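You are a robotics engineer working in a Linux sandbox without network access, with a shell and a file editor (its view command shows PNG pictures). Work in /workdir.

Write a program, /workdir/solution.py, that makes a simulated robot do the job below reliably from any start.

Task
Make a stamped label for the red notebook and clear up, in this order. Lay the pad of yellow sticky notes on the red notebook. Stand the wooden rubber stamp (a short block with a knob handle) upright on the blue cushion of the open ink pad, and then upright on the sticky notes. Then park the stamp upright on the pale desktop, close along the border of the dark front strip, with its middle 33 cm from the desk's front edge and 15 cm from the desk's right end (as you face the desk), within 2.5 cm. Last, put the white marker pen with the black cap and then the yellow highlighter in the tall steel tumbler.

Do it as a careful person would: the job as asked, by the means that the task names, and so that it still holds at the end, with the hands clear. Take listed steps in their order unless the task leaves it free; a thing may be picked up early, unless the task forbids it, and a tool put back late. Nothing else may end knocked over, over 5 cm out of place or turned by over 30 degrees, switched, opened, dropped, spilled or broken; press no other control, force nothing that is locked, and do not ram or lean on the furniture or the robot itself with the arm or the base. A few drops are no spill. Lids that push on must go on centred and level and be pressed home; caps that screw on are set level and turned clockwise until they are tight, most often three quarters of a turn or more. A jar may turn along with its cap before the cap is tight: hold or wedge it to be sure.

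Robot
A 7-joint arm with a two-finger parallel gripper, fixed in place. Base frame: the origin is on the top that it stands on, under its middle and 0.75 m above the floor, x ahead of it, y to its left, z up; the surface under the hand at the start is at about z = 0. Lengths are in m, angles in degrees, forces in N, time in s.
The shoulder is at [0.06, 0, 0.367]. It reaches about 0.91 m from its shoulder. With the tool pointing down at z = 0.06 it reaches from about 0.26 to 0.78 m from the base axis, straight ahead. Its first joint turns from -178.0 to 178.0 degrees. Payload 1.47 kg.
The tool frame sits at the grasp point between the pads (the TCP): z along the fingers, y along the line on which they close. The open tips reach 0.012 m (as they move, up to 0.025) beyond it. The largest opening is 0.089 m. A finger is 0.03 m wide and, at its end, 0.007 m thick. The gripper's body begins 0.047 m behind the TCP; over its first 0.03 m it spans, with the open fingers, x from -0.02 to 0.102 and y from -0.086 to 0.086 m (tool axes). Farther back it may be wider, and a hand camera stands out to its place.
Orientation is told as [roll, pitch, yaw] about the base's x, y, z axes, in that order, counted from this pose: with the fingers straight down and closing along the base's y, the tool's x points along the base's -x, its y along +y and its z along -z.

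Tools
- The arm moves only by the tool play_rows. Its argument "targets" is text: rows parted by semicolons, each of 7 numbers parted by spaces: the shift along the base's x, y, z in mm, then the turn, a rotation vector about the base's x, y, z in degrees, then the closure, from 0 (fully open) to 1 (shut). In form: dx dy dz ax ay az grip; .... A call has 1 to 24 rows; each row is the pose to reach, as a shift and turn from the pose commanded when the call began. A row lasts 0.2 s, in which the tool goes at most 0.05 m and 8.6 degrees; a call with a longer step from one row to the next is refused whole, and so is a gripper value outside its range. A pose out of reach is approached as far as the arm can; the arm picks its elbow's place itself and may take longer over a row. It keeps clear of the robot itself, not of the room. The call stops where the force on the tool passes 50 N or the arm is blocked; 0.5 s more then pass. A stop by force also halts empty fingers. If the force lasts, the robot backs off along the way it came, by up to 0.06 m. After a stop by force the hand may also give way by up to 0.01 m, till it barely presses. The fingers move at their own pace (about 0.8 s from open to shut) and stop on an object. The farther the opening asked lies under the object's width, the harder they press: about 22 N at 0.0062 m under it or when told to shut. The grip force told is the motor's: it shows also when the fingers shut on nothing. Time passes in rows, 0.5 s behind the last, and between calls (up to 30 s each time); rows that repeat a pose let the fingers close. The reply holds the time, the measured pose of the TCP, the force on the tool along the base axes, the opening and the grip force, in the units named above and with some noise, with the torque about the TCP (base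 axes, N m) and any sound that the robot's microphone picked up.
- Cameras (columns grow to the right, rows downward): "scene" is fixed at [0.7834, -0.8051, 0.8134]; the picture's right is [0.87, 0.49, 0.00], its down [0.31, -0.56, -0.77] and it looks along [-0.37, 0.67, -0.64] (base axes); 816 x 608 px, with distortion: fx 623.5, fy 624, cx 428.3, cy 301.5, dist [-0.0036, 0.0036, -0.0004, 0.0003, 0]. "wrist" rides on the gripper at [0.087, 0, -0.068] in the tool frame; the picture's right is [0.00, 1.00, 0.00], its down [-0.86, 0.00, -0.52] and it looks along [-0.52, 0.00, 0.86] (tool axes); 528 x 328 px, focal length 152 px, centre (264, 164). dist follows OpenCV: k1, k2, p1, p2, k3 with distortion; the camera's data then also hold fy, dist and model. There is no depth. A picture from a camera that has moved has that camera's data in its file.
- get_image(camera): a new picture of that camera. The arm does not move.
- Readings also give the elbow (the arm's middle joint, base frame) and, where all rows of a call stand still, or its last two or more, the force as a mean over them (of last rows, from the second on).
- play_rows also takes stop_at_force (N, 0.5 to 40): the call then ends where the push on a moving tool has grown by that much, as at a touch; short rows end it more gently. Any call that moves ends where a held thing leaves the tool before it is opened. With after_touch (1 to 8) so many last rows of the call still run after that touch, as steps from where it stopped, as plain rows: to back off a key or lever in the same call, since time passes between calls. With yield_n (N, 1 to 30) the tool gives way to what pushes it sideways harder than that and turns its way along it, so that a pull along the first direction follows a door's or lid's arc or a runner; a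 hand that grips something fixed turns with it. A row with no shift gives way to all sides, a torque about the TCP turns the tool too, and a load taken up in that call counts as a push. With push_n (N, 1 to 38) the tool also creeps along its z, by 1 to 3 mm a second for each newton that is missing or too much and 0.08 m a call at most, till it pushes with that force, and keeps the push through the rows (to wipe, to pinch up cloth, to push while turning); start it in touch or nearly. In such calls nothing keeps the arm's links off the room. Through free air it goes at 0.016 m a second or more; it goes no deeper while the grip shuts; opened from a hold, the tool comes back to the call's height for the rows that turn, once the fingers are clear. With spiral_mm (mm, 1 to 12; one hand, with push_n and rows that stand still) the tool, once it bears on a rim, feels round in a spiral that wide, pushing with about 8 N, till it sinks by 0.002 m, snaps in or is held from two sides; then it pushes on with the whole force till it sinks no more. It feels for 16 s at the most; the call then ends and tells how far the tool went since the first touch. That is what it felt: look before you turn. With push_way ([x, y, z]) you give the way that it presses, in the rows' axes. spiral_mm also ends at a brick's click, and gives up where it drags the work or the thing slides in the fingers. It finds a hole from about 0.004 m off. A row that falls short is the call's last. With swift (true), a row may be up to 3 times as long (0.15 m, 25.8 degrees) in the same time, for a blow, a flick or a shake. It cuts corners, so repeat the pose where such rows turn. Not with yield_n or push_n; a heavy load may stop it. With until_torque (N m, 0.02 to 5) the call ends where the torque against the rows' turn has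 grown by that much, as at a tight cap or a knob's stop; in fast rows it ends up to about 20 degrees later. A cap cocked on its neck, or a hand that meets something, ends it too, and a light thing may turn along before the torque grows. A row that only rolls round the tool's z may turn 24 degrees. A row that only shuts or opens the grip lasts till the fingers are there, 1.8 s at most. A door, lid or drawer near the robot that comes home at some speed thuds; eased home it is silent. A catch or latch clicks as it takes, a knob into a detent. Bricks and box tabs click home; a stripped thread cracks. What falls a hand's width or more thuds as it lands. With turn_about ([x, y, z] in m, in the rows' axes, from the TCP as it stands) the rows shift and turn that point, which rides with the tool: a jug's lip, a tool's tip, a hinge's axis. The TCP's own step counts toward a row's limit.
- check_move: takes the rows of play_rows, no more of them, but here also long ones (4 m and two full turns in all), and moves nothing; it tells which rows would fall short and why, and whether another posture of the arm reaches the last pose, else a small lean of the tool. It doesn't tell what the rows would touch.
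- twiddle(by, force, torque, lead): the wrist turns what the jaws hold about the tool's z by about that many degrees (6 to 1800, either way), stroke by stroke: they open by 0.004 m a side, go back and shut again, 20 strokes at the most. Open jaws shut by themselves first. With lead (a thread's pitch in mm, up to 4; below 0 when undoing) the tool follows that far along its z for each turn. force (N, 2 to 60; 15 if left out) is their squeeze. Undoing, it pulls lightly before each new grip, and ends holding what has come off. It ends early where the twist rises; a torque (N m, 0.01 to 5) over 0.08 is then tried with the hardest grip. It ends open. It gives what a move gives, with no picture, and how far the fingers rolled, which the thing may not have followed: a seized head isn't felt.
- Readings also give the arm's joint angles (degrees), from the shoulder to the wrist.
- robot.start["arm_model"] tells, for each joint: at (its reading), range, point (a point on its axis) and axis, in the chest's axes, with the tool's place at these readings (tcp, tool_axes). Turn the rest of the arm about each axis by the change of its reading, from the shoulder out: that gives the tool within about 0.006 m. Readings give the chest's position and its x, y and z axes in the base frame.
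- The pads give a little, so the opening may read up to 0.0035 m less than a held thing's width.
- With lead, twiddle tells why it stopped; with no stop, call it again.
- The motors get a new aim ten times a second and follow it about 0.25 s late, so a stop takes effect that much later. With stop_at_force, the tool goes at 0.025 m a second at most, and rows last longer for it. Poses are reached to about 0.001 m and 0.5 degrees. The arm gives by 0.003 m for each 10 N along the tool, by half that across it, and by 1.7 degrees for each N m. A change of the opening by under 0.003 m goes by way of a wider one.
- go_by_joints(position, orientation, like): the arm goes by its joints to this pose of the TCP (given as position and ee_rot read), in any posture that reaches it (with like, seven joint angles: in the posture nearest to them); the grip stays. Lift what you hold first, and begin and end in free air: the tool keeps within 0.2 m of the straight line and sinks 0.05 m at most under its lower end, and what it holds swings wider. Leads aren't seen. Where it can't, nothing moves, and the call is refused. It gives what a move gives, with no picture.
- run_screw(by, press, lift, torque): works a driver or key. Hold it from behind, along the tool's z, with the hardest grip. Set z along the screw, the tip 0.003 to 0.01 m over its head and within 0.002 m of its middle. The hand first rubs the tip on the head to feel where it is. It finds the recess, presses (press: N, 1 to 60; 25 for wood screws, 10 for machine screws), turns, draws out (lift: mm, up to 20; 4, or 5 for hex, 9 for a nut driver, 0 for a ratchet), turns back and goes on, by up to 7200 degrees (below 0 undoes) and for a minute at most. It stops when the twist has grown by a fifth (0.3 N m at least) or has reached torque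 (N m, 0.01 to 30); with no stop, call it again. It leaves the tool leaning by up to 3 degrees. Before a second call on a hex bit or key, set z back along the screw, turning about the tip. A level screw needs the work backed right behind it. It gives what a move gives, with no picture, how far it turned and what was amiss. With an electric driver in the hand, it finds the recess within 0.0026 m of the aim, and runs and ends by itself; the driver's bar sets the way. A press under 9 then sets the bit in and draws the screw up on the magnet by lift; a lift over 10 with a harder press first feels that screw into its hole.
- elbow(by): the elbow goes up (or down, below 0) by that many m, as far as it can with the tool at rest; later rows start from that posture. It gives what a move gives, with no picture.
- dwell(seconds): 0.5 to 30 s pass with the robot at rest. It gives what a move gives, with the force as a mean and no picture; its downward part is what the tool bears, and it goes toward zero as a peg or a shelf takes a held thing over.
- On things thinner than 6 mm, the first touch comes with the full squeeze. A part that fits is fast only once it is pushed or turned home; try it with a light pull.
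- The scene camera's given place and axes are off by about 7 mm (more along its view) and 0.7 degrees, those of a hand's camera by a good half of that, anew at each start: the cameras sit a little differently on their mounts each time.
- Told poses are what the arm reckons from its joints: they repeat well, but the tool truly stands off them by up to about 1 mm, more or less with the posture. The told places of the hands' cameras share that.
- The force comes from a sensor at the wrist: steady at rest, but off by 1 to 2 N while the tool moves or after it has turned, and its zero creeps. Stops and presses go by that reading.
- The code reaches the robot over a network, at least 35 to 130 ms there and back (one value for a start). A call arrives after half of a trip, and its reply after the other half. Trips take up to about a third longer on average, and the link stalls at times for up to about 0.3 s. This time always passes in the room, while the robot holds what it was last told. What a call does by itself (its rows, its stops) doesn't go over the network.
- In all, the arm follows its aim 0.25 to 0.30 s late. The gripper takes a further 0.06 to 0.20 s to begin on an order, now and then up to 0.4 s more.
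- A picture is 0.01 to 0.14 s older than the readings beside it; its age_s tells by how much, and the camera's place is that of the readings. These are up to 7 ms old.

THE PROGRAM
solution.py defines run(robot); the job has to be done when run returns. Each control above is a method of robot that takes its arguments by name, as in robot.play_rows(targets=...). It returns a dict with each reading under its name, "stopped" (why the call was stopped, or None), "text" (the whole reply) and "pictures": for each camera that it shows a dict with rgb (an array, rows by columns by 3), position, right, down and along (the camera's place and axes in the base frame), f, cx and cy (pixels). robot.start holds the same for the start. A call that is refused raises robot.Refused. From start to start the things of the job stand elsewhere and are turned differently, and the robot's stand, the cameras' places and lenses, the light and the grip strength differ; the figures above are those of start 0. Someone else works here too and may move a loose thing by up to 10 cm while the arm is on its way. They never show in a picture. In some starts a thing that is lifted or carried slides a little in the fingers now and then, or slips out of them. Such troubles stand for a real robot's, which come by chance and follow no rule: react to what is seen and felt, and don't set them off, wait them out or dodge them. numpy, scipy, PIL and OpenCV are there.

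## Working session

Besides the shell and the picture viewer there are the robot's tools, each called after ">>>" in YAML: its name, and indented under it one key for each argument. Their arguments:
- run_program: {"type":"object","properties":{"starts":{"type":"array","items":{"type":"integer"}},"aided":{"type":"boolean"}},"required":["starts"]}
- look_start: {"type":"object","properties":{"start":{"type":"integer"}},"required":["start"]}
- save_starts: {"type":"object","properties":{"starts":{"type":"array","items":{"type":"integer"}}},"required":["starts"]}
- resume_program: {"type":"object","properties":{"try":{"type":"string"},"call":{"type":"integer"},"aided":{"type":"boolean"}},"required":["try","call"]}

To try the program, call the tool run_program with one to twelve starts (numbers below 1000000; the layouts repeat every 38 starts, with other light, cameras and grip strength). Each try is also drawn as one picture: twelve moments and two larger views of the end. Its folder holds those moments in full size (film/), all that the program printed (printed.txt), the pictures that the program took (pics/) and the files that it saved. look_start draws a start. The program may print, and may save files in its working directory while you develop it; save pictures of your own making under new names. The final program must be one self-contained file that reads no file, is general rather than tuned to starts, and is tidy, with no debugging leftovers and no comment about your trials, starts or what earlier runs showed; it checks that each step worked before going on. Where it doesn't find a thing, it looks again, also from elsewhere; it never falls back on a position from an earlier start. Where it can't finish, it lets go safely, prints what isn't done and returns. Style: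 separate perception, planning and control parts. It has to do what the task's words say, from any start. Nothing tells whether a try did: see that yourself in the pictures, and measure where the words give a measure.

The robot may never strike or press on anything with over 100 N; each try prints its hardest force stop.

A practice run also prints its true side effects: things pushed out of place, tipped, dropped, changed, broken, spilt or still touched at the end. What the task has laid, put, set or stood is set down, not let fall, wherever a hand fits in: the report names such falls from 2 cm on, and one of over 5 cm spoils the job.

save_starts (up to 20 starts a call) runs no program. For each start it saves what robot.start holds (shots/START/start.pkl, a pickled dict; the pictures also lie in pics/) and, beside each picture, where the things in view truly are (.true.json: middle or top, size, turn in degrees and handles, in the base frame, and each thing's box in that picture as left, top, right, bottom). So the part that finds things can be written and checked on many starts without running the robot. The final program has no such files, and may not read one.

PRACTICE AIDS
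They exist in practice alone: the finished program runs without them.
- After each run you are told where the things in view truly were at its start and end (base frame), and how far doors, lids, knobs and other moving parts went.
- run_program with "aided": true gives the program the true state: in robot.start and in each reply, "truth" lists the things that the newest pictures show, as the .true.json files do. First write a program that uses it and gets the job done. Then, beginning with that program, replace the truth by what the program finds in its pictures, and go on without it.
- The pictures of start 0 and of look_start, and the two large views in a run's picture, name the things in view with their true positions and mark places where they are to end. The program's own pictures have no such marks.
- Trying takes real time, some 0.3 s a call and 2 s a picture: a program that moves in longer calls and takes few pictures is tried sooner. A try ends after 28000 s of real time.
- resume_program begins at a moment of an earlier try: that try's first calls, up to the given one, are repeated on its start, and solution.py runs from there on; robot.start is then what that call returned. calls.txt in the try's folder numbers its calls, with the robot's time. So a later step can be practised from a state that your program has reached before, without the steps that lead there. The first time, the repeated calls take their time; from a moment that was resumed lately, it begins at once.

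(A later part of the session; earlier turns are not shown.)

>>> run_program:
  starts: [150,151,152,153,154,155,156,157]
  aided: true

```text
start 150: the program ran to its end; ended at 409 s after 252 calls; force stops 0; side effects: none; picture: runs/031_start150/film.png
truly, at the start (base frame, m): sticky notes middle [0.786, 0.426, 0.005], turned 115.0 degrees; notebook middle [0.497, 0.125, 0.007], turned -3.0 degrees; rubber stamp middle [0.715, 0.275, 0.039], turned 45.0 degrees; ink pad top [0.479, 0.568, 0.014], turned 98.0 degrees; marker pen middle [0.359, 0.343, 0.009], turned -13.0 degrees; steel tumbler middle [0.274, 0.162, 0.08], turned -132.0 degrees; highlighter middle [0.159, 0.166, 0.009], turned 59.0 degrees; rechargeable cell middle [0.215, 0.475, 0.007], turned 50.0 degrees; rechargeable cell middle [0.189, 0.471, 0.007], turned 39.0 degrees; rechargeable cell middle [0.222, 0.518, 0.007], turned 36.0 degrees; disc write button middle [0.031, 0.314, 0.032], slid to -0.0 (shut 0.0, open 0.002); right charger spring contact middle [0.079, 0.512, 0.02], slid to -0.0 (shut 0.0, open 0.004); battery charger middle [0.079, 0.487, 0.012], turned 45.0 degrees; left charger spring contact middle [0.054, 0.486, 0.02], slid to -0.0 (shut 0.0, open 0.004); rechargeable cell middle [0.146, 0.571, 0.007], turned 69.0 degrees; black disc case lid middle [0.262, 0.629, 0.009], turned to -0.0 degrees (shut 0.0, open 170.0)
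truly, at the end (base frame, m): sticky notes middle [0.502, 0.128, 0.018], turned -3.0 degrees; notebook middle [0.497, 0.125, 0.007], turned -3.0 degrees; rubber stamp middle [0.609, 0.526, 0.039], turned -134.0 degrees; ink pad top [0.478, 0.567, 0.014], turned 98.0 degrees; desk right wing top [0.057, 0.085, 0.0], turned 45.0 degrees; steel tumbler middle [0.274, 0.162, 0.08], turned -132.0 degrees
truly, parts that move: disc write button slides from 0 (shut) to 2 (open) mm: -0 at the start, -0 to -0 on the way, -0 at the end; right charger spring contact slides from 0 (shut) to 4 (open) mm: -0 at the start, -0 to -0 on the way, -0 at the end; left charger spring contact slides from 0 (shut) to 4 (open) mm: -0 at the start, -0 to -0 on the way, -0 at the end; black disc case lid turns from 0 (shut) to 170 (open) degrees: -0 at the start, -0 to -0 on the way, -0 at the end; white disc case lid turns from 0 (shut) to 170 (open) degrees: -0 at the start, -0 to -0 on the way, -0 at the end; disc writer lid turns from 0 (shut) to 100 (open) degrees: -0 at the start, -0 to -0 on the way, -0 at the end

start 151: the program ran to its end; ended at 378 s after 228 calls; force stops 0; side effects: stamp was dropped, not set down; picture: runs/031_start151/film.png
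truly, at the start (base frame, m): sticky notes middle [0.799, -0.343, 0.005], turned -113.0 degrees; notebook middle [0.372, -0.288, 0.007], turned 139.0 degrees; rubber stamp middle [0.608, -0.193, 0.039], turned 0.0 degrees; ink pad top [0.635, 0.114, 0.014], turned 101.0 degrees; marker pen middle [0.379, -0.068, 0.009], turned 179.0 degrees; steel tumbler middle [0.558, -0.05, 0.08], turned -20.0 degrees; highlighter middle [0.183, -0.019, 0.009], turned -96.0 degrees
truly, at the end (base frame, m): sticky notes middle [0.373, -0.287, 0.018], turned -131.0 degrees; notebook middle [0.372, -0.288, 0.007], turned 139.0 degrees; rubber stamp middle [0.701, -0.057, 0.039], turned -179.0 degrees; ink pad top [0.635, 0.114, 0.014], turned 101.0 degrees; marker pen middle [0.572, -0.051, 0.071], turned -6.0 degrees; steel tumbler middle [0.559, -0.049, 0.08], turned -22.0 degrees; highlighter middle [0.551, -0.05, 0.063], turned 91.0 degrees
truly, parts that move: black disc case lid turns from 0 (shut) to 170 (open) degrees: -0 at the start, -0 to -0 on the way, -0 at the end; right charger spring contact slides from 0 (shut) to 4 (open) mm: -0 at the start, -0 to -0 on the way, -0 at the end; white disc case lid turns from 0 (shut) to 170 (open) degrees: -0 at the start, -0 to -0 on the way, -0 at the end; disc write button slides from 0 (shut) to 2 (open) mm: -0 at the start, -0 to -0 on the way, -0 at the end; left charger spring contact slides from 0 (shut) to 4 (open) mm: -0 at the start, -0 to -0 on the way, -0 at the end; disc writer lid turns from 0 (shut) to 100 (open) degrees: -0 at the start, -0 to -0 on the way, -0 at the end

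start 152: the program ran to its end; ended at 317 s after 197 calls; force stops 0; side effects: rubber stamp was let fall 5 cm into its place; picture: runs/031_start152/film.png
truly, at the start (base frame, m): sticky notes middle [0.655, -0.348, 0.005], turned 160.0 degrees; notebook middle [0.453, -0.243, 0.007], turned 99.0 degrees; rubber stamp middle [0.756, -0.152, 0.039], turned 0.0 degrees; ink pad top [0.713, 0.104, 0.014], turned -150.0 degrees; marker pen middle [0.375, 0.082, 0.009], turned -151.0 degrees; steel tumbler middle [0.516, 0.063, 0.08], turned 106.0 degrees; highlighter middle [0.139, -0.174, 0.009], turned -82.0 degrees
truly, at the end (base frame, m): sticky notes middle [0.453, -0.238, 0.018], turned -80.0 degrees; notebook middle [0.453, -0.243, 0.007], turned 99.0 degrees; rubber stamp middle [0.752, -0.06, 0.039], turned 179.0 degrees; ink pad top [0.713, 0.104, 0.014], turned -150.0 degrees; steel tumbler middle [0.516, 0.063, 0.08], turned 106.0 degrees
truly, parts that move: black disc case lid turns from 0 (shut) to 170 (open) degrees: -0 at the start, -0 to -0 on the way, -0 at the end; right charger spring contact slides from 0 (shut) to 4 (open) mm: -0 at the start, -0 to -0 on the way, -0 at the end; white disc case lid turns from 0 (shut) to 170 (open) degrees: -0 at the start, -0 to -0 on the way, -0 at the end; left charger spring contact slides from 0 (shut) to 4 (open) mm: -0 at the start, -0 to -0 on the way, -0 at the end; disc write button slides from 0 (shut) to 2 (open) mm: -0 at the start, -0 to -0 on the way, -0 at the end; disc writer lid turns from 0 (shut) to 100 (open) degrees: -0 at the start, -0 to -0 on the way, -0 at the end

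start 153: the program ran to its end; ended at 366 s after 233 calls; force stops 0; side effects: none; picture: runs/031_start153/film.png
truly, at the start (base frame, m): sticky notes middle [0.614, -0.363, 0.005], turned 169.0 degrees; notebook middle [0.58, -0.176, 0.007], turned 32.0 degrees; rubber stamp middle [0.838, -0.18, 0.039], turned 0.0 degrees; ink pad top [0.697, 0.11, 0.014], turned -123.0 degrees; desk right wing top [0.1, 0.02, 0.0], turned 0.0 degrees; marker pen middle [0.559, 0.094, 0.009], turned 55.0 degrees; steel tumbler middle [0.378, 0.123, 0.08], turned 113.0 degrees; highlighter middle [0.293, -0.232, 0.009], turned 83.0 degrees
truly, at the end (base frame, m): sticky notes middle [0.583, -0.176, 0.018], turned -149.0 degrees; notebook middle [0.58, -0.176, 0.007], turned 32.0 degrees; rubber stamp middle [0.803, -0.059, 0.039], turned -179.0 degrees; ink pad top [0.697, 0.111, 0.014], turned -123.0 degrees; desk right wing top [0.1, 0.02, 0.0], turned 0.0 degrees; marker pen middle [0.382, 0.121, 0.072], turned -177.0 degrees; steel tumbler middle [0.378, 0.123, 0.08], turned 113.0 degrees; highlighter middle [0.362, 0.132, 0.065], turned 139.0 degrees
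truly, parts that move: disc write button slides from 0 (shut) to 2 (open) mm: -0 at the start, -0 to -0 on the way, -0 at the end; black disc case lid turns from 0 (shut) to 170 (open) degrees: -0 at the start, -0 to -0 on the way, -0 at the end; right charger spring contact slides from 0 (shut) to 4 (open) mm: -0 at the start, -0 to -0 on the way, -0 at the end; white disc case lid turns from 0 (shut) to 170 (open) degrees: -0 at the start, -0 to -0 on the way, -0 at the end; disc writer lid turns from 0 (shut) to 100 (open) degrees: -0 at the start, -0 to -0 on the way, -0 at the end; left charger spring contact slides from 0 (shut) to 4 (open) mm: -0 at the start, -0 to -0 on the way, -0 at the end

start 154: the program ran to its end; ended at 338 s after 211 calls; force stops 0; side effects: stamp was dropped, not set down; rubber stamp was let fall 7 cm into its place; picture: runs/031_start154/film.png
truly, at the start (base frame, m): sticky notes middle [0.871, -0.123, 0.005], turned 9.0 degrees; notebook middle [0.486, -0.223, 0.007], turned -63.0 degrees; rubber stamp middle [0.844, -0.247, 0.039], turned 0.0 degrees; ink pad top [0.649, 0.071, 0.014], turned -109.0 degrees; desk right wing top [0.1, 0.02, 0.0], turned 0.0 degrees; marker pen middle [0.378, 0.079, 0.009], turned 113.0 degrees; steel tumbler middle [0.524, -0.026, 0.08], turned 124.0 degrees; highlighter middle [0.159, -0.222, 0.009], turned 71.0 degrees; disc write button middle [0.244, 0.2, 0.032], slid to -0.0 (shut 0.0, open 0.002); disc writer lid middle [0.19, 0.293, 0.048], turned to -0.0 degrees (shut 0.0, open 100.0); left charger spring contact middle [0.382, 0.306, 0.02], slid to -0.0 (shut 0.0, open 0.004); right charger spring contact middle [0.418, 0.306, 0.02], slid to -0.0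 (shut 0.0, open 0.004); battery charger middle [0.4, 0.289, 0.012], turned 0.0 degrees; rechargeable cell middle [0.467, 0.199, 0.007], turned -6.0 degrees; rechargeable cell middle [0.488, 0.184, 0.007], turned 5.0 degrees; disc writer middle [0.19, 0.286, 0.022], turned 0.0 degrees
truly, at the end (base frame, m): sticky notes middle [0.487, -0.225, 0.018], turned -143.0 degrees; notebook middle [0.486, -0.223, 0.007], turned -63.0 degrees; rubber stamp middle [0.801, -0.058, 0.039], turned 1.0 degrees; ink pad top [0.649, 0.07, 0.014], turned -109.0 degrees; desk right wing top [0.1, 0.02, 0.0], turned 0.0 degrees; marker pen middle [0.536, -0.024, 0.072], turned 13.0 degrees; steel tumbler middle [0.524, -0.026, 0.08], turned 124.0 degrees; highlighter middle [0.513, -0.008, 0.065], turned 70.0 degrees
truly, parts that move: disc write button slides from 0 (shut) to 2 (open) mm: -0 at the start, -0 to -0 on the way, -0 at the end; disc writer lid turns from 0 (shut) to 100 (open) degrees: -0 at the start, -0 to -0 on the way, -0 at the end; left charger spring contact slides from 0 (shut) to 4 (open) mm: -0 at the start, -0 to -0 on the way, -0 at the end; right charger spring contact slides from 0 (shut) to 4 (open) mm: -0 at the start, -0 to -0 on the way, -0 at the end; white disc case lid turns from 0 (shut) to 170 (open) degrees: -0 at the start, -0 to -0 on the way, -0 at the end; black disc case lid turns from 0 (shut) to 170 (open) degrees: -0 at the start, -0 to -0 on the way, -0 at the end

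start 155: the program ran to its end; ended at 400 s after 261 calls; force stops 0; side effects: none; picture: runs/031_start155/film.png
truly, at the start (base frame, m): sticky notes middle [0.888, -0.133, 0.005], turned -98.0 degrees; notebook middle [0.556, -0.139, 0.007], turned -115.0 degrees; rubber stamp middle [0.752, -0.175, 0.039], turned 0.0 degrees; ink pad top [0.693, 0.027, 0.014], turned -3.0 degrees; desk right wing top [0.1, 0.02, 0.0], turned 0.0 degrees; marker pen middle [0.273, 0.06, 0.009], turned 151.0 degrees; steel tumbler middle [0.506, 0.037, 0.08], turned -104.0 degrees; highlighter middle [0.233, -0.301, 0.009], turned 132.0 degrees
truly, at the end (base frame, m): sticky notes middle [0.555, -0.143, 0.018], turned 155.0 degrees; notebook middle [0.556, -0.139, 0.007], turned -115.0 degrees; rubber stamp middle [0.8, -0.057, 0.039], turned -1.0 degrees; ink pad top [0.695, 0.028, 0.014], turned -2.0 degrees; desk right wing top [0.1, 0.02, 0.0], turned 0.0 degrees; marker pen middle [0.496, 0.049, 0.072], turned -47.0 degrees; steel tumbler middle [0.506, 0.037, 0.08], turned -104.0 degrees
truly, parts that move: right charger spring contact slides from 0 (shut) to 4 (open) mm: -0 at the start, -0 to -0 on the way, -0 at the end; disc write button slides from 0 (shut) to 2 (open) mm: -0 at the start, -0 to -0 on the way, -0 at the end; white disc case lid turns from 0 (shut) to 170 (open) degrees: -0 at the start, -0 to -0 on the way, -0 at the end; black disc case lid turns from 0 (shut) to 170 (open) degrees: -0 at the start, -0 to -0 on the way, -0 at the end; left charger spring contact slides from 0 (shut) to 4 (open) mm: -0 at the start, -0 to -0 on the way, -0 at the end; disc writer lid turns from 0 (shut) to 100 (open) degrees: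 -0 at the start, -0 to -0 on the way, -0 at the end

start 156: the program ran to its end; ended at 275 s after 164 calls; force stops 0; side effects: none; picture: runs/031_start156/film.png
truly, at the start (base frame, m): sticky notes middle [0.73, -0.114, 0.005], turned 157.0 degrees; notebook middle [0.536, -0.168, 0.007], turned -135.0 degrees; rubber stamp middle [0.688, -0.333, 0.039], turned 0.0 degrees; ink pad top [0.853, 0.09, 0.014], turned -114.0 degrees; desk right wing top [0.15, 0.02, 0.0], turned 0.0 degrees; marker pen middle [0.313, 0.088, 0.009], turned -140.0 degrees; steel tumbler middle [0.618, 0.112, 0.08], turned -120.0 degrees; highlighter middle [0.201, -0.196, 0.009], turned 89.0 degrees
truly, at the end (base frame, m): sticky notes middle [0.535, -0.173, 0.018], turned 135.0 degrees; notebook middle [0.536, -0.168, 0.007], turned -135.0 degrees; rubber stamp middle [0.85, -0.06, 0.039], turned 0.0 degrees; ink pad top [0.852, 0.09, 0.014], turned -114.0 degrees; desk right wing top [0.15, 0.02, 0.0], turned 0.0 degrees; marker pen middle [0.317, 0.09, 0.009], turned -142.0 degrees; steel tumbler middle [0.618, 0.112, 0.08], turned -120.0 degrees; highlighter middle [0.621, 0.112, 0.065], turned 73.0 degrees
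truly, parts that move: disc write button slides from 0 (shut) to 2 (open) mm: -0 at the start, -0 to -0 on the way, -0 at the end; black disc case lid turns from 0 (shut) to 170 (open) degrees: -0 at the start, -0 to -0 on the way, -0 at the end; right charger spring contact slides from 0 (shut) to 4 (open) mm: -0 at the start, -0 to -0 on the way, -0 at the end; left charger spring contact slides from 0 (shut) to 4 (open) mm: -0 at the start, -0 to -0 on the way, -0 at the end; white disc case lid turns from 0 (shut) to 170 (open) degrees: -0 at the start, -0 to -0 on the way, -0 at the end; disc writer lid turns from 0 (shut) to 100 (open) degrees: -0 at the start, -0 to -0 on the way, -0 at the end

start 157: the program ran to its end; ended at 364 s after 221 calls; force stops 0; side effects: none; picture: runs/031_start157/film.png
truly, at the start (base frame, m): sticky notes middle [0.742, -0.35, 0.005], turned -91.0 degrees; notebook middle [0.571, -0.221, 0.007], turned -162.0 degrees; rubber stamp middle [0.776, -0.262, 0.039], turned 0.0 degrees; ink pad top [0.873, 0.07, 0.014], turned 82.0 degrees; desk right wing top [0.15, 0.02, 0.0], turned 0.0 degrees; marker pen middle [0.442, -0.014, 0.009], turned 179.0 degrees; steel tumbler middle [0.577, 0.017, 0.08], turned 97.0 degrees; highlighter middle [0.325, -0.083, 0.009], turned -10.0 degrees
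truly, at the end (base frame, m): sticky notes middle [0.568, -0.222, 0.018], turned 19.0 degrees; notebook middle [0.571, -0.221, 0.007], turned -162.0 degrees; rubber stamp middle [0.851, -0.062, 0.039], turned 180.0 degrees; ink pad top [0.872, 0.069, 0.014], turned 82.0 degrees; desk right wing top [0.15, 0.02, 0.0], turned 0.0 degrees; steel tumbler middle [0.577, 0.017, 0.08], turned 97.0 degrees
truly, parts that move: disc write button slides from 0 (shut) to 2 (open) mm: -0 at the start, -0 to -0 on the way, -0 at the end; right charger spring contact slides from 0 (shut) to 4 (open) mm: -0 at the start, -0 to -0 on the way, -0 at the end; left charger spring contact slides from 0 (shut) to 4 (open) mm: -0 at the start, -0 to -0 on the way, -0 at the end; black disc case lid turns from 0 (shut) to 170 (open) degrees: -0 at the start, -0 to -0 on the way, -0 at the end; white disc case lid turns from 0 (shut) to 170 (open) degrees: -0 at the start, -0 to -0 on the way, -0 at the end; disc writer lid turns from 0 (shut) to 100 (open) degrees: -0 at the start, -0 to -0 on the way, -0 at the end
```

```bash
cd /workdir && python3 dev/chk.py 031 | cut -c1-330; awk '/STEP marker/,/STEP highl/' runs/031_start156/trace.txt | grep -v REFUSED | cut -c1-170
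```

```text
031_start150 | g L | g E#42:rub[7,8,2] chaos slip g [can't find a way to put down the rubber s] BACK L g L | g chaos slip g L | g chaos slip g L | g u1 L 0.270 | g chaos slip E#220:ste[-1,2,-6] 0.000 g E#237:ste[-2,1,-6] u1 L E#245:ste[-2,2,-6] 0.091 cpu 84 wall 742
031_start151 | g chaos slip g L | g chaos snd slip g L | g chaos snd slip g L | g chaos slip g L | g u1 L 0.368 | g u1 E#199:hig[10,-4,0] TOUCH#201 u1 E#206:hig[10,-2,1] TOUCH#208 u1 E#213:hig[6,-6,3] u1 L 0.303 cpu 80 wall 719
031_start152 | g L | g chaos slip g L | g chaos slip g L | g chaos slip E#117:rub[2,-3,9] g L | g u1 L 0.289 | g u1 L 0.175 cpu 77 wall 617
031_start153 | g slip g L | g chaos slip g L | g chaos slip E#95:rub[5,7,10] g L | g chaos slip E#135:rub[-2,-4,-8] g L | g u1 L 0.083 | g slip 0.000 g u1 L 0.091 cpu 87 wall 686
031_start154 | g L | g chaos snd slip g L | g chaos slip g L | g chaos slip g L | g u1 L 0.244 | g u1 L snd 0.176 cpu 77 wall 653
031_start155 | PULL g chaos snd slip g L | g chaos slip g [can't find a way to put down the rubber s] BACK L g L | g chaos slip g L | g chaos slip E#175:rub[-1,-1,-6] g L | g L 0.131 | g TOUCH#239 chaos snd slip 0.342 cpu 85 wall 787
031_start156 | g L | g L | g chaos slip g L | g chaos slip g L | g slip 0.044 | g chaos snd slip 0.293 cpu 72 wall 521
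031_start157 | g chaos slip g L | g chaos slip E#64:rub[0,-4,-6] g E#74:rub[-18,51,7] g L | g L | g chaos slip E#137:rub[14,4,0] g L | g u1 L 0.151 | g u1 L snd 0.171 cpu 81 wall 682
STEP marker pen steel tumbler 415
   #126 play t211.6 p[812, -70, 135] F[0.1, -0.2, -0.1] g36.4/0 q[-6, 55, 0, 76, 29, 24, -45]  
 find steel tumbler
   #127 go_b t213.8 p[568, 101, 260] F[0.2, -0.3, -0.3] g36.4/0 q[12, 2, 0, 137, 0, 16, 0] dq0  
   #128 look w 0.1s seen inmanorusttu | steel  e[-1, -1, -2] y-3/-120 t1/0
 find marker pen
   #129 go_b t217.7 p[329, 40, 129] F[0.5, 0.5, 0.5] g36.4/0 q[4, -3, -8, 160, 36, 40, -145] dq9  
   #130 look w 0.5s seen himatu | marker e[-1, -1, 0] y-140/-140 t0/0
 approach marker pen
   #131 go_b t225.8 p[377, 142, 91] F[-0.1, 0.3, 0.2] g36.4/0 q[82, 42, -54, 125, 30, 64, 145] dq1  
   #132 look w 0.5s seen mano | marker e[0, -1, 0] y-140/-140 t0/0
 grasp marker pen
   #133 play t227.2 p[377, 142, 91] F[0.1, 0.3, 0.2] g36.4/0 q[82, 42, -54, 125, 30, 64, 145]  
   #134 play t230.6 p[350, 119, 31] F[0.0, 0.1, 0.1] g36.4/0 q[78, 47, -47, 130, 36, 54, 141]  
   #135 look w 0.8s seen ma | marker e[0, -1, 0] y-140/-140 t0/0
   #136 play t233.0 p[350, 119, 31] F[0.0, 0.0, 0.1] g16.8/28 q[78, 47, -47, 130, 36, 54, 141]  
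   #137 play t234.2 p[350, 120, 76] F[-0.1, -0.2, -0.2] g0.0/20 q[83, 41, -54, 133, 31, 58, 143]  
   #138 play t235.7 p[350, 120, 76] F[0.0, 0.1, -0.3] g36.0/0 q[83, 41, -54, 132, 31, 58, 143]  
Trouble: the marker pen slipped out of the fingers.
 withdraw 
 find steel tumbler
   #139 go_b t239.3 p[568, 101, 260] F[0.1, -0.1, -0.6] g36.0/0 q[13, 2, -2, 137, 0, 16, 0] dq2  
   #140 look w 0.1s seen inmanorusttu | steel  e[-1, -1, -2] y-1/-120 t1/0
   changed 0.044
STEP highlighter steel tumbler 460
```

```bash
cd /workdir && wc -l src/*.py && cat build.sh && cat src/e_job.py
```

```text
   353 src/a_head.py
    87 src/b_desk.py
   382 src/b_percept.py
   356 src/b_world.py
   257 src/c_plan.py
   385 src/c_transfer.py
   119 src/d_control.py
   421 src/e_job.py
  2360 total
#!/bin/sh
cd /workdir
cat src/a_head.py src/b_percept.py src/b_desk.py src/b_world.py src/c_plan.py src/c_transfer.py src/d_control.py src/e_job.py > solution.py
[ -n "$1" ] && cat dev/spy.py >> solution.py
[ "$1" = chaos ] && cat dev/chaos.py >> solution.py
python3 -c "import ast;ast.parse(open('solution.py').read())" && wc -l solution.py


# =============================================================================
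# The job
# =============================================================================

class Worker:
    """Moves, looks and handles things, checking each of its actions."""

    TRIES = 6
    TOUCH = 3.0
    BOTH = ("wrist", "scene")
    # Azimuth from the desk's long axis, reach, height, tilt and roll of the tool for looking over the desk.
    OVERVIEWS = [(deg(azimuth), reach, height, deg(tilt), deg(roll)) for azimuth, reach, height, tilt, roll in (
        (7, 0.42, 0.30, 15, -50), (-43, 0.42, 0.30, 15, 0), (-10, 0.68, 0.24, 25, 0),
        (-22, 0.66, 0.22, 30, 0), (10, 0.6, 0.22, 20, 0), (0, 0.3, 0.22, -10, 0),
        (-40, 0.26, 0.22, -10, 0), (-80, 0.3, 0.22, 0, 0), (-20, 0.46, 0.22, 10, 0))]
    FIRST_OVERVIEWS = 3

    def __init__(self, robot):
        self.arm = Arm(robot.start)
        self.control = Controller(robot, self.arm)
        self.world = World(self.arm)
        self.planner = TransferPlanner(self.arm, self.world)
        self.first_views = [self.view(camera, picture) for camera, picture in robot.start["pictures"].items()]

    # Moving

    @property
    def load(self):
        return Load(self.control.opening, self.world.held, self.world.in_hand)

    def check_hold(self):
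        name = self.world.held
        if name and self.control.opening < 0.5 * HELD_WIDTH[name]:
            self.world.release(self.control.tool, dropped=True)
            self.control.set_opening(OPEN_WIDTH[name])
            raise Trouble(f"the {name} slipped out of the fingers")

    def expect(self, arrived):
        self.check_hold()
        if not arrived:
            raise Trouble(f"a move ended early ({self.control.readings['stopped'] or 'short of its aim'})")

    def go(self, joints):
        """Goes to a posture if there is a free way to it; tells whether there is."""
        route = self.planner.route(self.control.joints, joints, self.load, self.planner.obstacles())
        for posture in route or ():
            self.expect(self.control.follow(posture))
        return bool(route)

    def go_to_any(self, postures):
        return any(self.go(joints) for joints in postures[:3])

    def withdraw(self):
        """Draws the hand back from whatever it is close to."""
        control, prisms = self.control, self.planner.obstacles()
        if (self.planner.gaps(control.joints, self.load, prisms) < Planner.TRAVEL_GAPS).any():
            shifts = self.planner.lifts(control.tool) if self.world.held else self.planner.retreats(control.tool)
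            way = self.planner.way_out(control.joints, shifts, self.load, prisms)
            if way:
                control.slide(shifted(control.aim, way[0]), touch=4 * self.TOUCH)

    # Looking

    def view(self, camera, picture=None):
        control, picture = self.control, picture or self.control.picture(camera)
        return self.world.view(camera, picture, control.joints, control.tool, control.opening)

    def look(self, *sought, cameras=BOTH):
        """Takes pictures and updates what is known; returns the names of the things seen."""
        return self.world.observe([self.view(camera) for camera in cameras], sought)

    def glance(self, name):
        """Looks for a thing with the wrist camera; returns the view if the thing is seen in it."""
        view = self.view("wrist")
        return view if name in self.world.observe([view], [name]) else None

    def tour(self, overviews, along=None):
        """Visits places for looking over the desk and yields the views from each."""
        along = yaw_of(self.world.desk.frame) if along is None else along
        for azimuth, *rest in overviews:
            if self.go_to_any(self.planner.overview(along + azimuth, *rest, self.load)):
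                yield [self.view(camera) for camera in self.BOTH]

    def survey(self):
        """Finds the desk's edges and all the things."""
        world, views = self.world, self.first_views
        self.control.set_opening(0.01)
        glances = self.tour([(azimuth, 0.4, 0.4, deg(15), 0) for azimuth in deg([0, -50, 50])], along=0)
        for more in itertools.chain([[]], glances):
            views += more
            world.desk = Desk.find(views)
            if world.desk:
                break
        else:
            raise Trouble("can't see the desk's dark strip")
        for more in self.tour(self.OVERVIEWS[:self.FIRST_OVERVIEWS]):
            views += more
        for more in itertools.chain([[]], self.tour(self.OVERVIEWS[self.FIRST_OVERVIEWS:])):
            views += more
            world.survey(views)
            is_measured = world.desk.measure([view for view in views if view.source == "wrist"])
            if is_measured and len(world.places()) == len(SIZE):
                return

    def look_down_at(self, name, height):
        """Looks at a thing from above, following it if it lies elsewhere; returns the wrist's view if it is seen."""
        for _ in range(3):
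            place = self.world.places()[name]
            if not self.go_to_any(self.planner.lookouts(place[:3, 3] + SIZE[name][2] * Z, self.load, height)):
                break
            view = self.glance(name)
            if not view:
                self.look(name, cameras=["scene"])
            elif name == STAMP and self.has_moved(name, place, 0.012, deg(40)):
                self.look(name)
            if not self.has_moved(name, place, 0.012 if name == TUMBLER else 0.04, np.pi):
                return view
        return None

    def find(self, name):
        """Looks for a thing where it was, then all over the desk; returns a view of it from above."""
        view = name in self.world.places() and (self.look_down_at(name, 0.2) or self.look_down_at(name, 0.32))
        for views in () if view else self.tour(self.OVERVIEWS):
            view = self.world.locate(views, name) and self.look_down_at(name, 0.2)
            if view:
                break
        if not view:
            self.world.false_places[name].clear()
            raise Trouble(f"can't find the {name}")
        return view

    def has_moved(self, name, before, distance, angle):
        shift, spin = pose_gap(before, self.world.places()[name])
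        return shift > distance or (spin > angle and name != TUMBLER)

    # Handling

    def pull(self, name, station):
        """Draws a thing along with the fingertips on its top, unless it proves to lie elsewhere."""
        control, planned = self.control, self.world.places()[name]
        self.glance(name)
        if not self.has_moved(name, planned, 0.008, np.pi):
            self.expect(control.slide(station.tool @ pose(-0.012 * Z)))
            control.slide(station.tool @ pose(0.003 * Z), step=0.0015, touch=self.TOUCH)
            control.wipe((station.exit - station.tool)[:3, 3], 2 * self.TOUCH)
            self.expect(control.slide(shifted(control.aim, 0.04 * Z)))

    def rake(self, pen, goal):
        """Draws a far thing nearer with the side of a pen, and lays the pen aside."""
        control = self.control
        self.find(pen)
        self.take(pen, goal)
        station = self.bring(goal)
        stroke = self.planner.stroke(station, self.load, goal)
        self.world.handled.add(goal.base)
        self.expect(control.slide(station.tool, touch=2 * self.TOUCH))
        control.slide(shifted(station.tool, stroke), step=0.004, touch=2 * self.TOUCH)
        for shift in (0.005 * Z - 0.015 * unit(stroke), 0.04 * Z):
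            self.expect(control.slide(shifted(control.aim, shift)))
        self.look(goal.base)
        self.put_back()

    def draw_nearer(self, name):
        """Draws a thing into easier reach, with the fingertips or else with a pen."""
        self.control.set_opening(0)
        for station in itertools.islice(self.planner.pulls(name), 3):
            if self.go(station.entry_joints):
                return self.pull(name, station)
        for pen, goal in self.planner.rakes(name):
            return self.rake(pen, goal)
        self.world.forget(name)
        raise Trouble(f"can't reach the {name}")

    def picks(self, name, goal, shunned):
        """Stations for taking a thing, with their costs: first those that suit its goal, then those for a new grip."""
        def is_new(transfer):
            gaps = [pose_gap(transfer[0].tool, tool) for tool in shunned]
            return all(shift > 0.006 or angle > deg(8) for shift, angle in gaps)

        asides = [] if name == NOTES else self.planner.asides(name, self.world.places()[name])
        for target in [goal] + asides:
            for pick, _, cost in itertools.islice(filter(is_new, self.planner.transfers(name, target)), 8):
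                yield pick, cost

    def approach(self, name, goal, shunned):
        """Brings the open hand near a thing; returns the station for taking it, or None if it needs another try."""
        planned = self.world.places()[name]
        for pick, cost in self.picks(name, goal, shunned):
            if name == NOTES and cost > 4 and any(self.planner.pulls(name)):
                break
            self.control.set_opening(pick.entry_opening)
            if self.go(pick.entry_joints):
                if not self.glance(name):
                    self.find(name)
                    if self.has_moved(name, planned, 0.012, deg(10)) or not self.go(pick.entry_joints):
                        return None
                if self.has_moved(name, planned, 0.012, deg(10)):
                    return None
                return pick.following(planned, self.world.places()[name], turning=name != STAMP or planned[2, 2] < 0.7)
        self.draw_nearer(name)
        self.find(name)
        return None

    def grasp(self, name, pick):
        """Closes in on a thing and grips it; backs off and tells so if it isn't between the fingers."""
        control, seen = self.control, self.world.places()[name]
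        self.expect(control.slide(pick.entry))
        if control.slide(pick.tool, touch=2 * self.TOUCH):
            self.glance(name)
            if not self.has_moved(name, seen, 0.006, deg(10)):
                control.set_opening(0)
                if abs(control.opening - pick.exit_opening) < 0.006:
                    return True
                control.set_opening(pick.entry_opening)
        self.expect(control.slide(pick.entry))
        self.find(name)
        return False

    def take(self, name, goal):
        """Takes a thing in such a way that it can be put at its goal."""
        failed = []
        for _ in range(self.TRIES):
            pick = self.approach(name, goal, failed)
            if pick and self.grasp(name, pick):
                self.world.take(name, self.control.tool, pick.exit_opening)
                self.expect(self.control.slide(pick.exit))
                self.glance(name)
                return
            failed += [pick.tool] if pick else []
        self.world.forget(name)
        raise Trouble(f"can't get hold of the {name}")

    def bring(self, goal):
        """Carries the held thing to just above its goal and lines it up by sight; returns the station there."""
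        control, looked = self.control, False
        for _ in range(self.TRIES):
            for station in itertools.islice(self.planner.puts(self.load, goal, control.joints, steady=looked), 4):
                distance, angle = pose_gap(control.tool, station.entry)
                if looked and distance < 0.025 and angle < deg(16):
                    self.expect(control.slide(station.entry))
                    return station
                if self.go(station.entry_joints):
                    break
            else:
                raise Trouble(f"can't find a way to put down the {self.world.held}")
            looked, seen = True, self.look(goal.base)
            if self.world.held not in seen:
                control.wait()
                self.check_hold()
                raise Trouble(f"can't see the {self.world.held} in the fingers")
            if goal.base and goal.base not in seen:
                planned = self.world.places()[goal.base]
                self.find(goal.base)
                looked = not self.has_moved(goal.base, planned, 0.008, np.pi) and self.go(station.entry_joints)
        raise Trouble(f"can't line up the {self.world.held}")

    def let_go(self, retreat):
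        self.control.set_opening(self.load.loosened().opening)
        self.world.release(self.control.tool)
        self.expect(self.control.slide(shifted(self.control.aim, retreat)))

    def set_down(self, goal):
        """Lowers the held thing at its goal till it touches, and lets go."""
        control, station = self.control, self.bring(goal)
        early = not control.slide(shifted(station.tool, 0.012 * Z), touch=2 * self.TOUCH)
        if early or control.slide(shifted(station.tool, -0.012 * Z), step=0.0015, touch=self.TOUCH):
            self.expect(control.slide(station.entry))
            raise Trouble(f"the {self.world.held} didn't touch down at the expected height")
        self.check_hold()
        self.let_go((station.exit - station.tool)[:3, 3])

    def can_put(self, goal):
        """Tells whether the held thing is seen to be held in a way that suits its goal."""
        return self.world.held in self.look() and any(self.planner.puts(self.load, goal, self.control.joints))

    def put_back(self):
        """Frees the hand: sets the held thing down on a free part of the desk, or else right below."""
        for goal in self.planner.asides(self.world.held, self.world.taken_from):
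            try:
                return self.set_down(goal)
            except Trouble:
                if not self.world.held:
                    return
        self.control.slide(shifted(self.control.aim, -self.control.aim[2, 3] * Z), step=0.004, touch=self.TOUCH)
        self.let_go(0.06 * Z)


class Job(Worker):
    """The task's steps in their order."""

    ATTEMPTS = 10

    def __init__(self, robot):
        super().__init__(robot)
        self.empty_looks = {}
        self.undone = ["the whole job"]

    def place(self, name, goal):
        """Puts a thing on its spot and sees that it is there."""
        if self.world.held != name:
            if goal.base and goal.base not in self.world.places():
                self.find(goal.base)
            self.find(name)
            self.take(name, goal)
        self.set_down(goal)
        if not self.glance(name):
            self.find(name)
        if not goal.holds(self.world.places(), name):
            raise Trouble(f"the {name} ended up off the mark")

    def is_stowed(self, name):
        """Looks into the tumbler; tells whether it has come to hold a pen since the pen was first taken."""
        world = self.world
        self.control.set_opening(OPEN_WIDTH[name])
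        view = self.find(TUMBLER)
        inside = world.tumbler_inside(view)
        if name in world.handled and world.lies_on_rim(view, name):
            return False
        if name in world.handled and changed_share(self.empty_looks.setdefault(name, inside), inside) > 0.04:
            world.stowed.add(name)
        self.empty_looks[name] = inside
        return name in world.stowed

    def insert(self, goal):
        """Lowers the held pen into the tumbler and lets go; if it doesn't go in, lifts it again to try another side."""
        control, world, station = self.control, self.world, self.bring(goal)
        at_rim = shifted(station.tool, (goal.depth(station.tool @ world.in_hand) - 0.01) * Z)
        if control.slide(at_rim, step=0.004, touch=self.TOUCH):
            control.slide(station.tool, step=0.004, touch=self.TOUCH)
        self.check_hold()
        self.glance(world.held)
        is_stuck = control.tool[2, 3] > station.tool[2, 3] + 0.025
        if is_stuck or not goal.takes(world.places(), control.tool @ world.in_hand):
            goal.side += deg(110)
            self.expect(control.slide(station.entry))
            return False
        self.let_go((station.exit - station.tool)[:3, 3])
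        return True

    def stow(self, name, goal):
        """Puts a pen into the tumbler and sees that it is there."""
        if self.world.held != name:
            if self.is_stowed(name):
                return
            self.find(name)
            self.take(name, goal)
        if not any(self.insert(goal) for _ in range(4)):
            raise Trouble(f"the {name} met something on its way into the tumbler")
        if not self.is_stowed(name):
            raise Trouble(f"the {name} isn't in the tumbler")

    def attempt(self, action, name, goal):
        """Tries a step several times; tells whether it worked."""
        for tries in range(self.ATTEMPTS):
            try:
                if tries:
                    self.withdraw()
                    if self.world.held and (self.world.held != name or tries % 2 == 0 or not self.can_put(goal)):
                        self.put_back()
                action(name, goal)
                return True
            except (Trouble, self.control.robot.Refused) as trouble:
                print(f"Trouble: {trouble}.")
        return False

    def steps(self):
        """Each step as its words, its action, its thing and its goal."""
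        def top(base):
            return pose(SIZE[base][2] * Z)

        side = self.arm.outward(self.world.places().get(TUMBLER, pose())[:3, 3])
        return [
            ("lay the sticky notes on the notebook", self.place, NOTES,
             Spot(NOTEBOOK, top(NOTEBOOK), slack=0.015, tolerance=0.04, period=np.pi / 2)),
            ("stand the stamp on the ink pad", self.place, STAMP,
             Spot(CUSHION, top(CUSHION), slack=0.005, tolerance=0.015, alignment=1.0)),
            ("stand the stamp on the sticky notes", self.place, STAMP,
             Spot(NOTES, top(NOTES), slack=0.005, tolerance=0.018, period=np.pi / 2)),
            ("park the stamp", self.place, STAMP,
             Spot(None, self.world.desk.parking(), slack=0.006, tolerance=0.012, alignment=2.0)),
            ("put the marker pen in the tumbler", self.stow, MARKER,
             Inside(SIZE[MARKER][0], side, lower_offset=-0.007, upper_offset=0.015)),
            ("put the highlighter in the tumbler", self.stow, HIGHLIGHTER,
             Inside(SIZE[HIGHLIGHTER][0], side + deg(130), lower_offset=0.018, upper_offset=0.017))]

    def work(self):
        """Does the steps in their order, then sees that the sticky notes and the stamp have stayed in place."""
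        self.survey()
        steps = self.steps()
        self.undone = [words for words, *_ in steps]
        for words, action, name, goal in steps:
            if not self.attempt(action, name, goal):
                return
            self.undone.remove(words)
        for words, action, name, goal in (steps[0], steps[3]):
            self.undone.append(words)
            self.find(name)
            if goal.holds(self.world.places(), name) or self.attempt(action, name, goal):
                self.undone.remove(words)

    def finish(self):
        """Leaves the hand empty and clear of the desk."""
        self.withdraw()
        if self.world.held:
            self.put_back()
        if self.world.desk:
            azimuth, *rest = self.OVERVIEWS[1]
            self.go_to_any(self.planner.overview(yaw_of(self.world.desk.frame) + azimuth, *rest, self.load))


def run(robot):
    job = Job(robot)
    for part in (job.work, job.finish):
        try:
            part()
        except (Trouble, robot.Refused) as trouble:
            print(f"Trouble: {trouble}.")
    for words in job.undone:
        print(f"Not done: {words}.")
```

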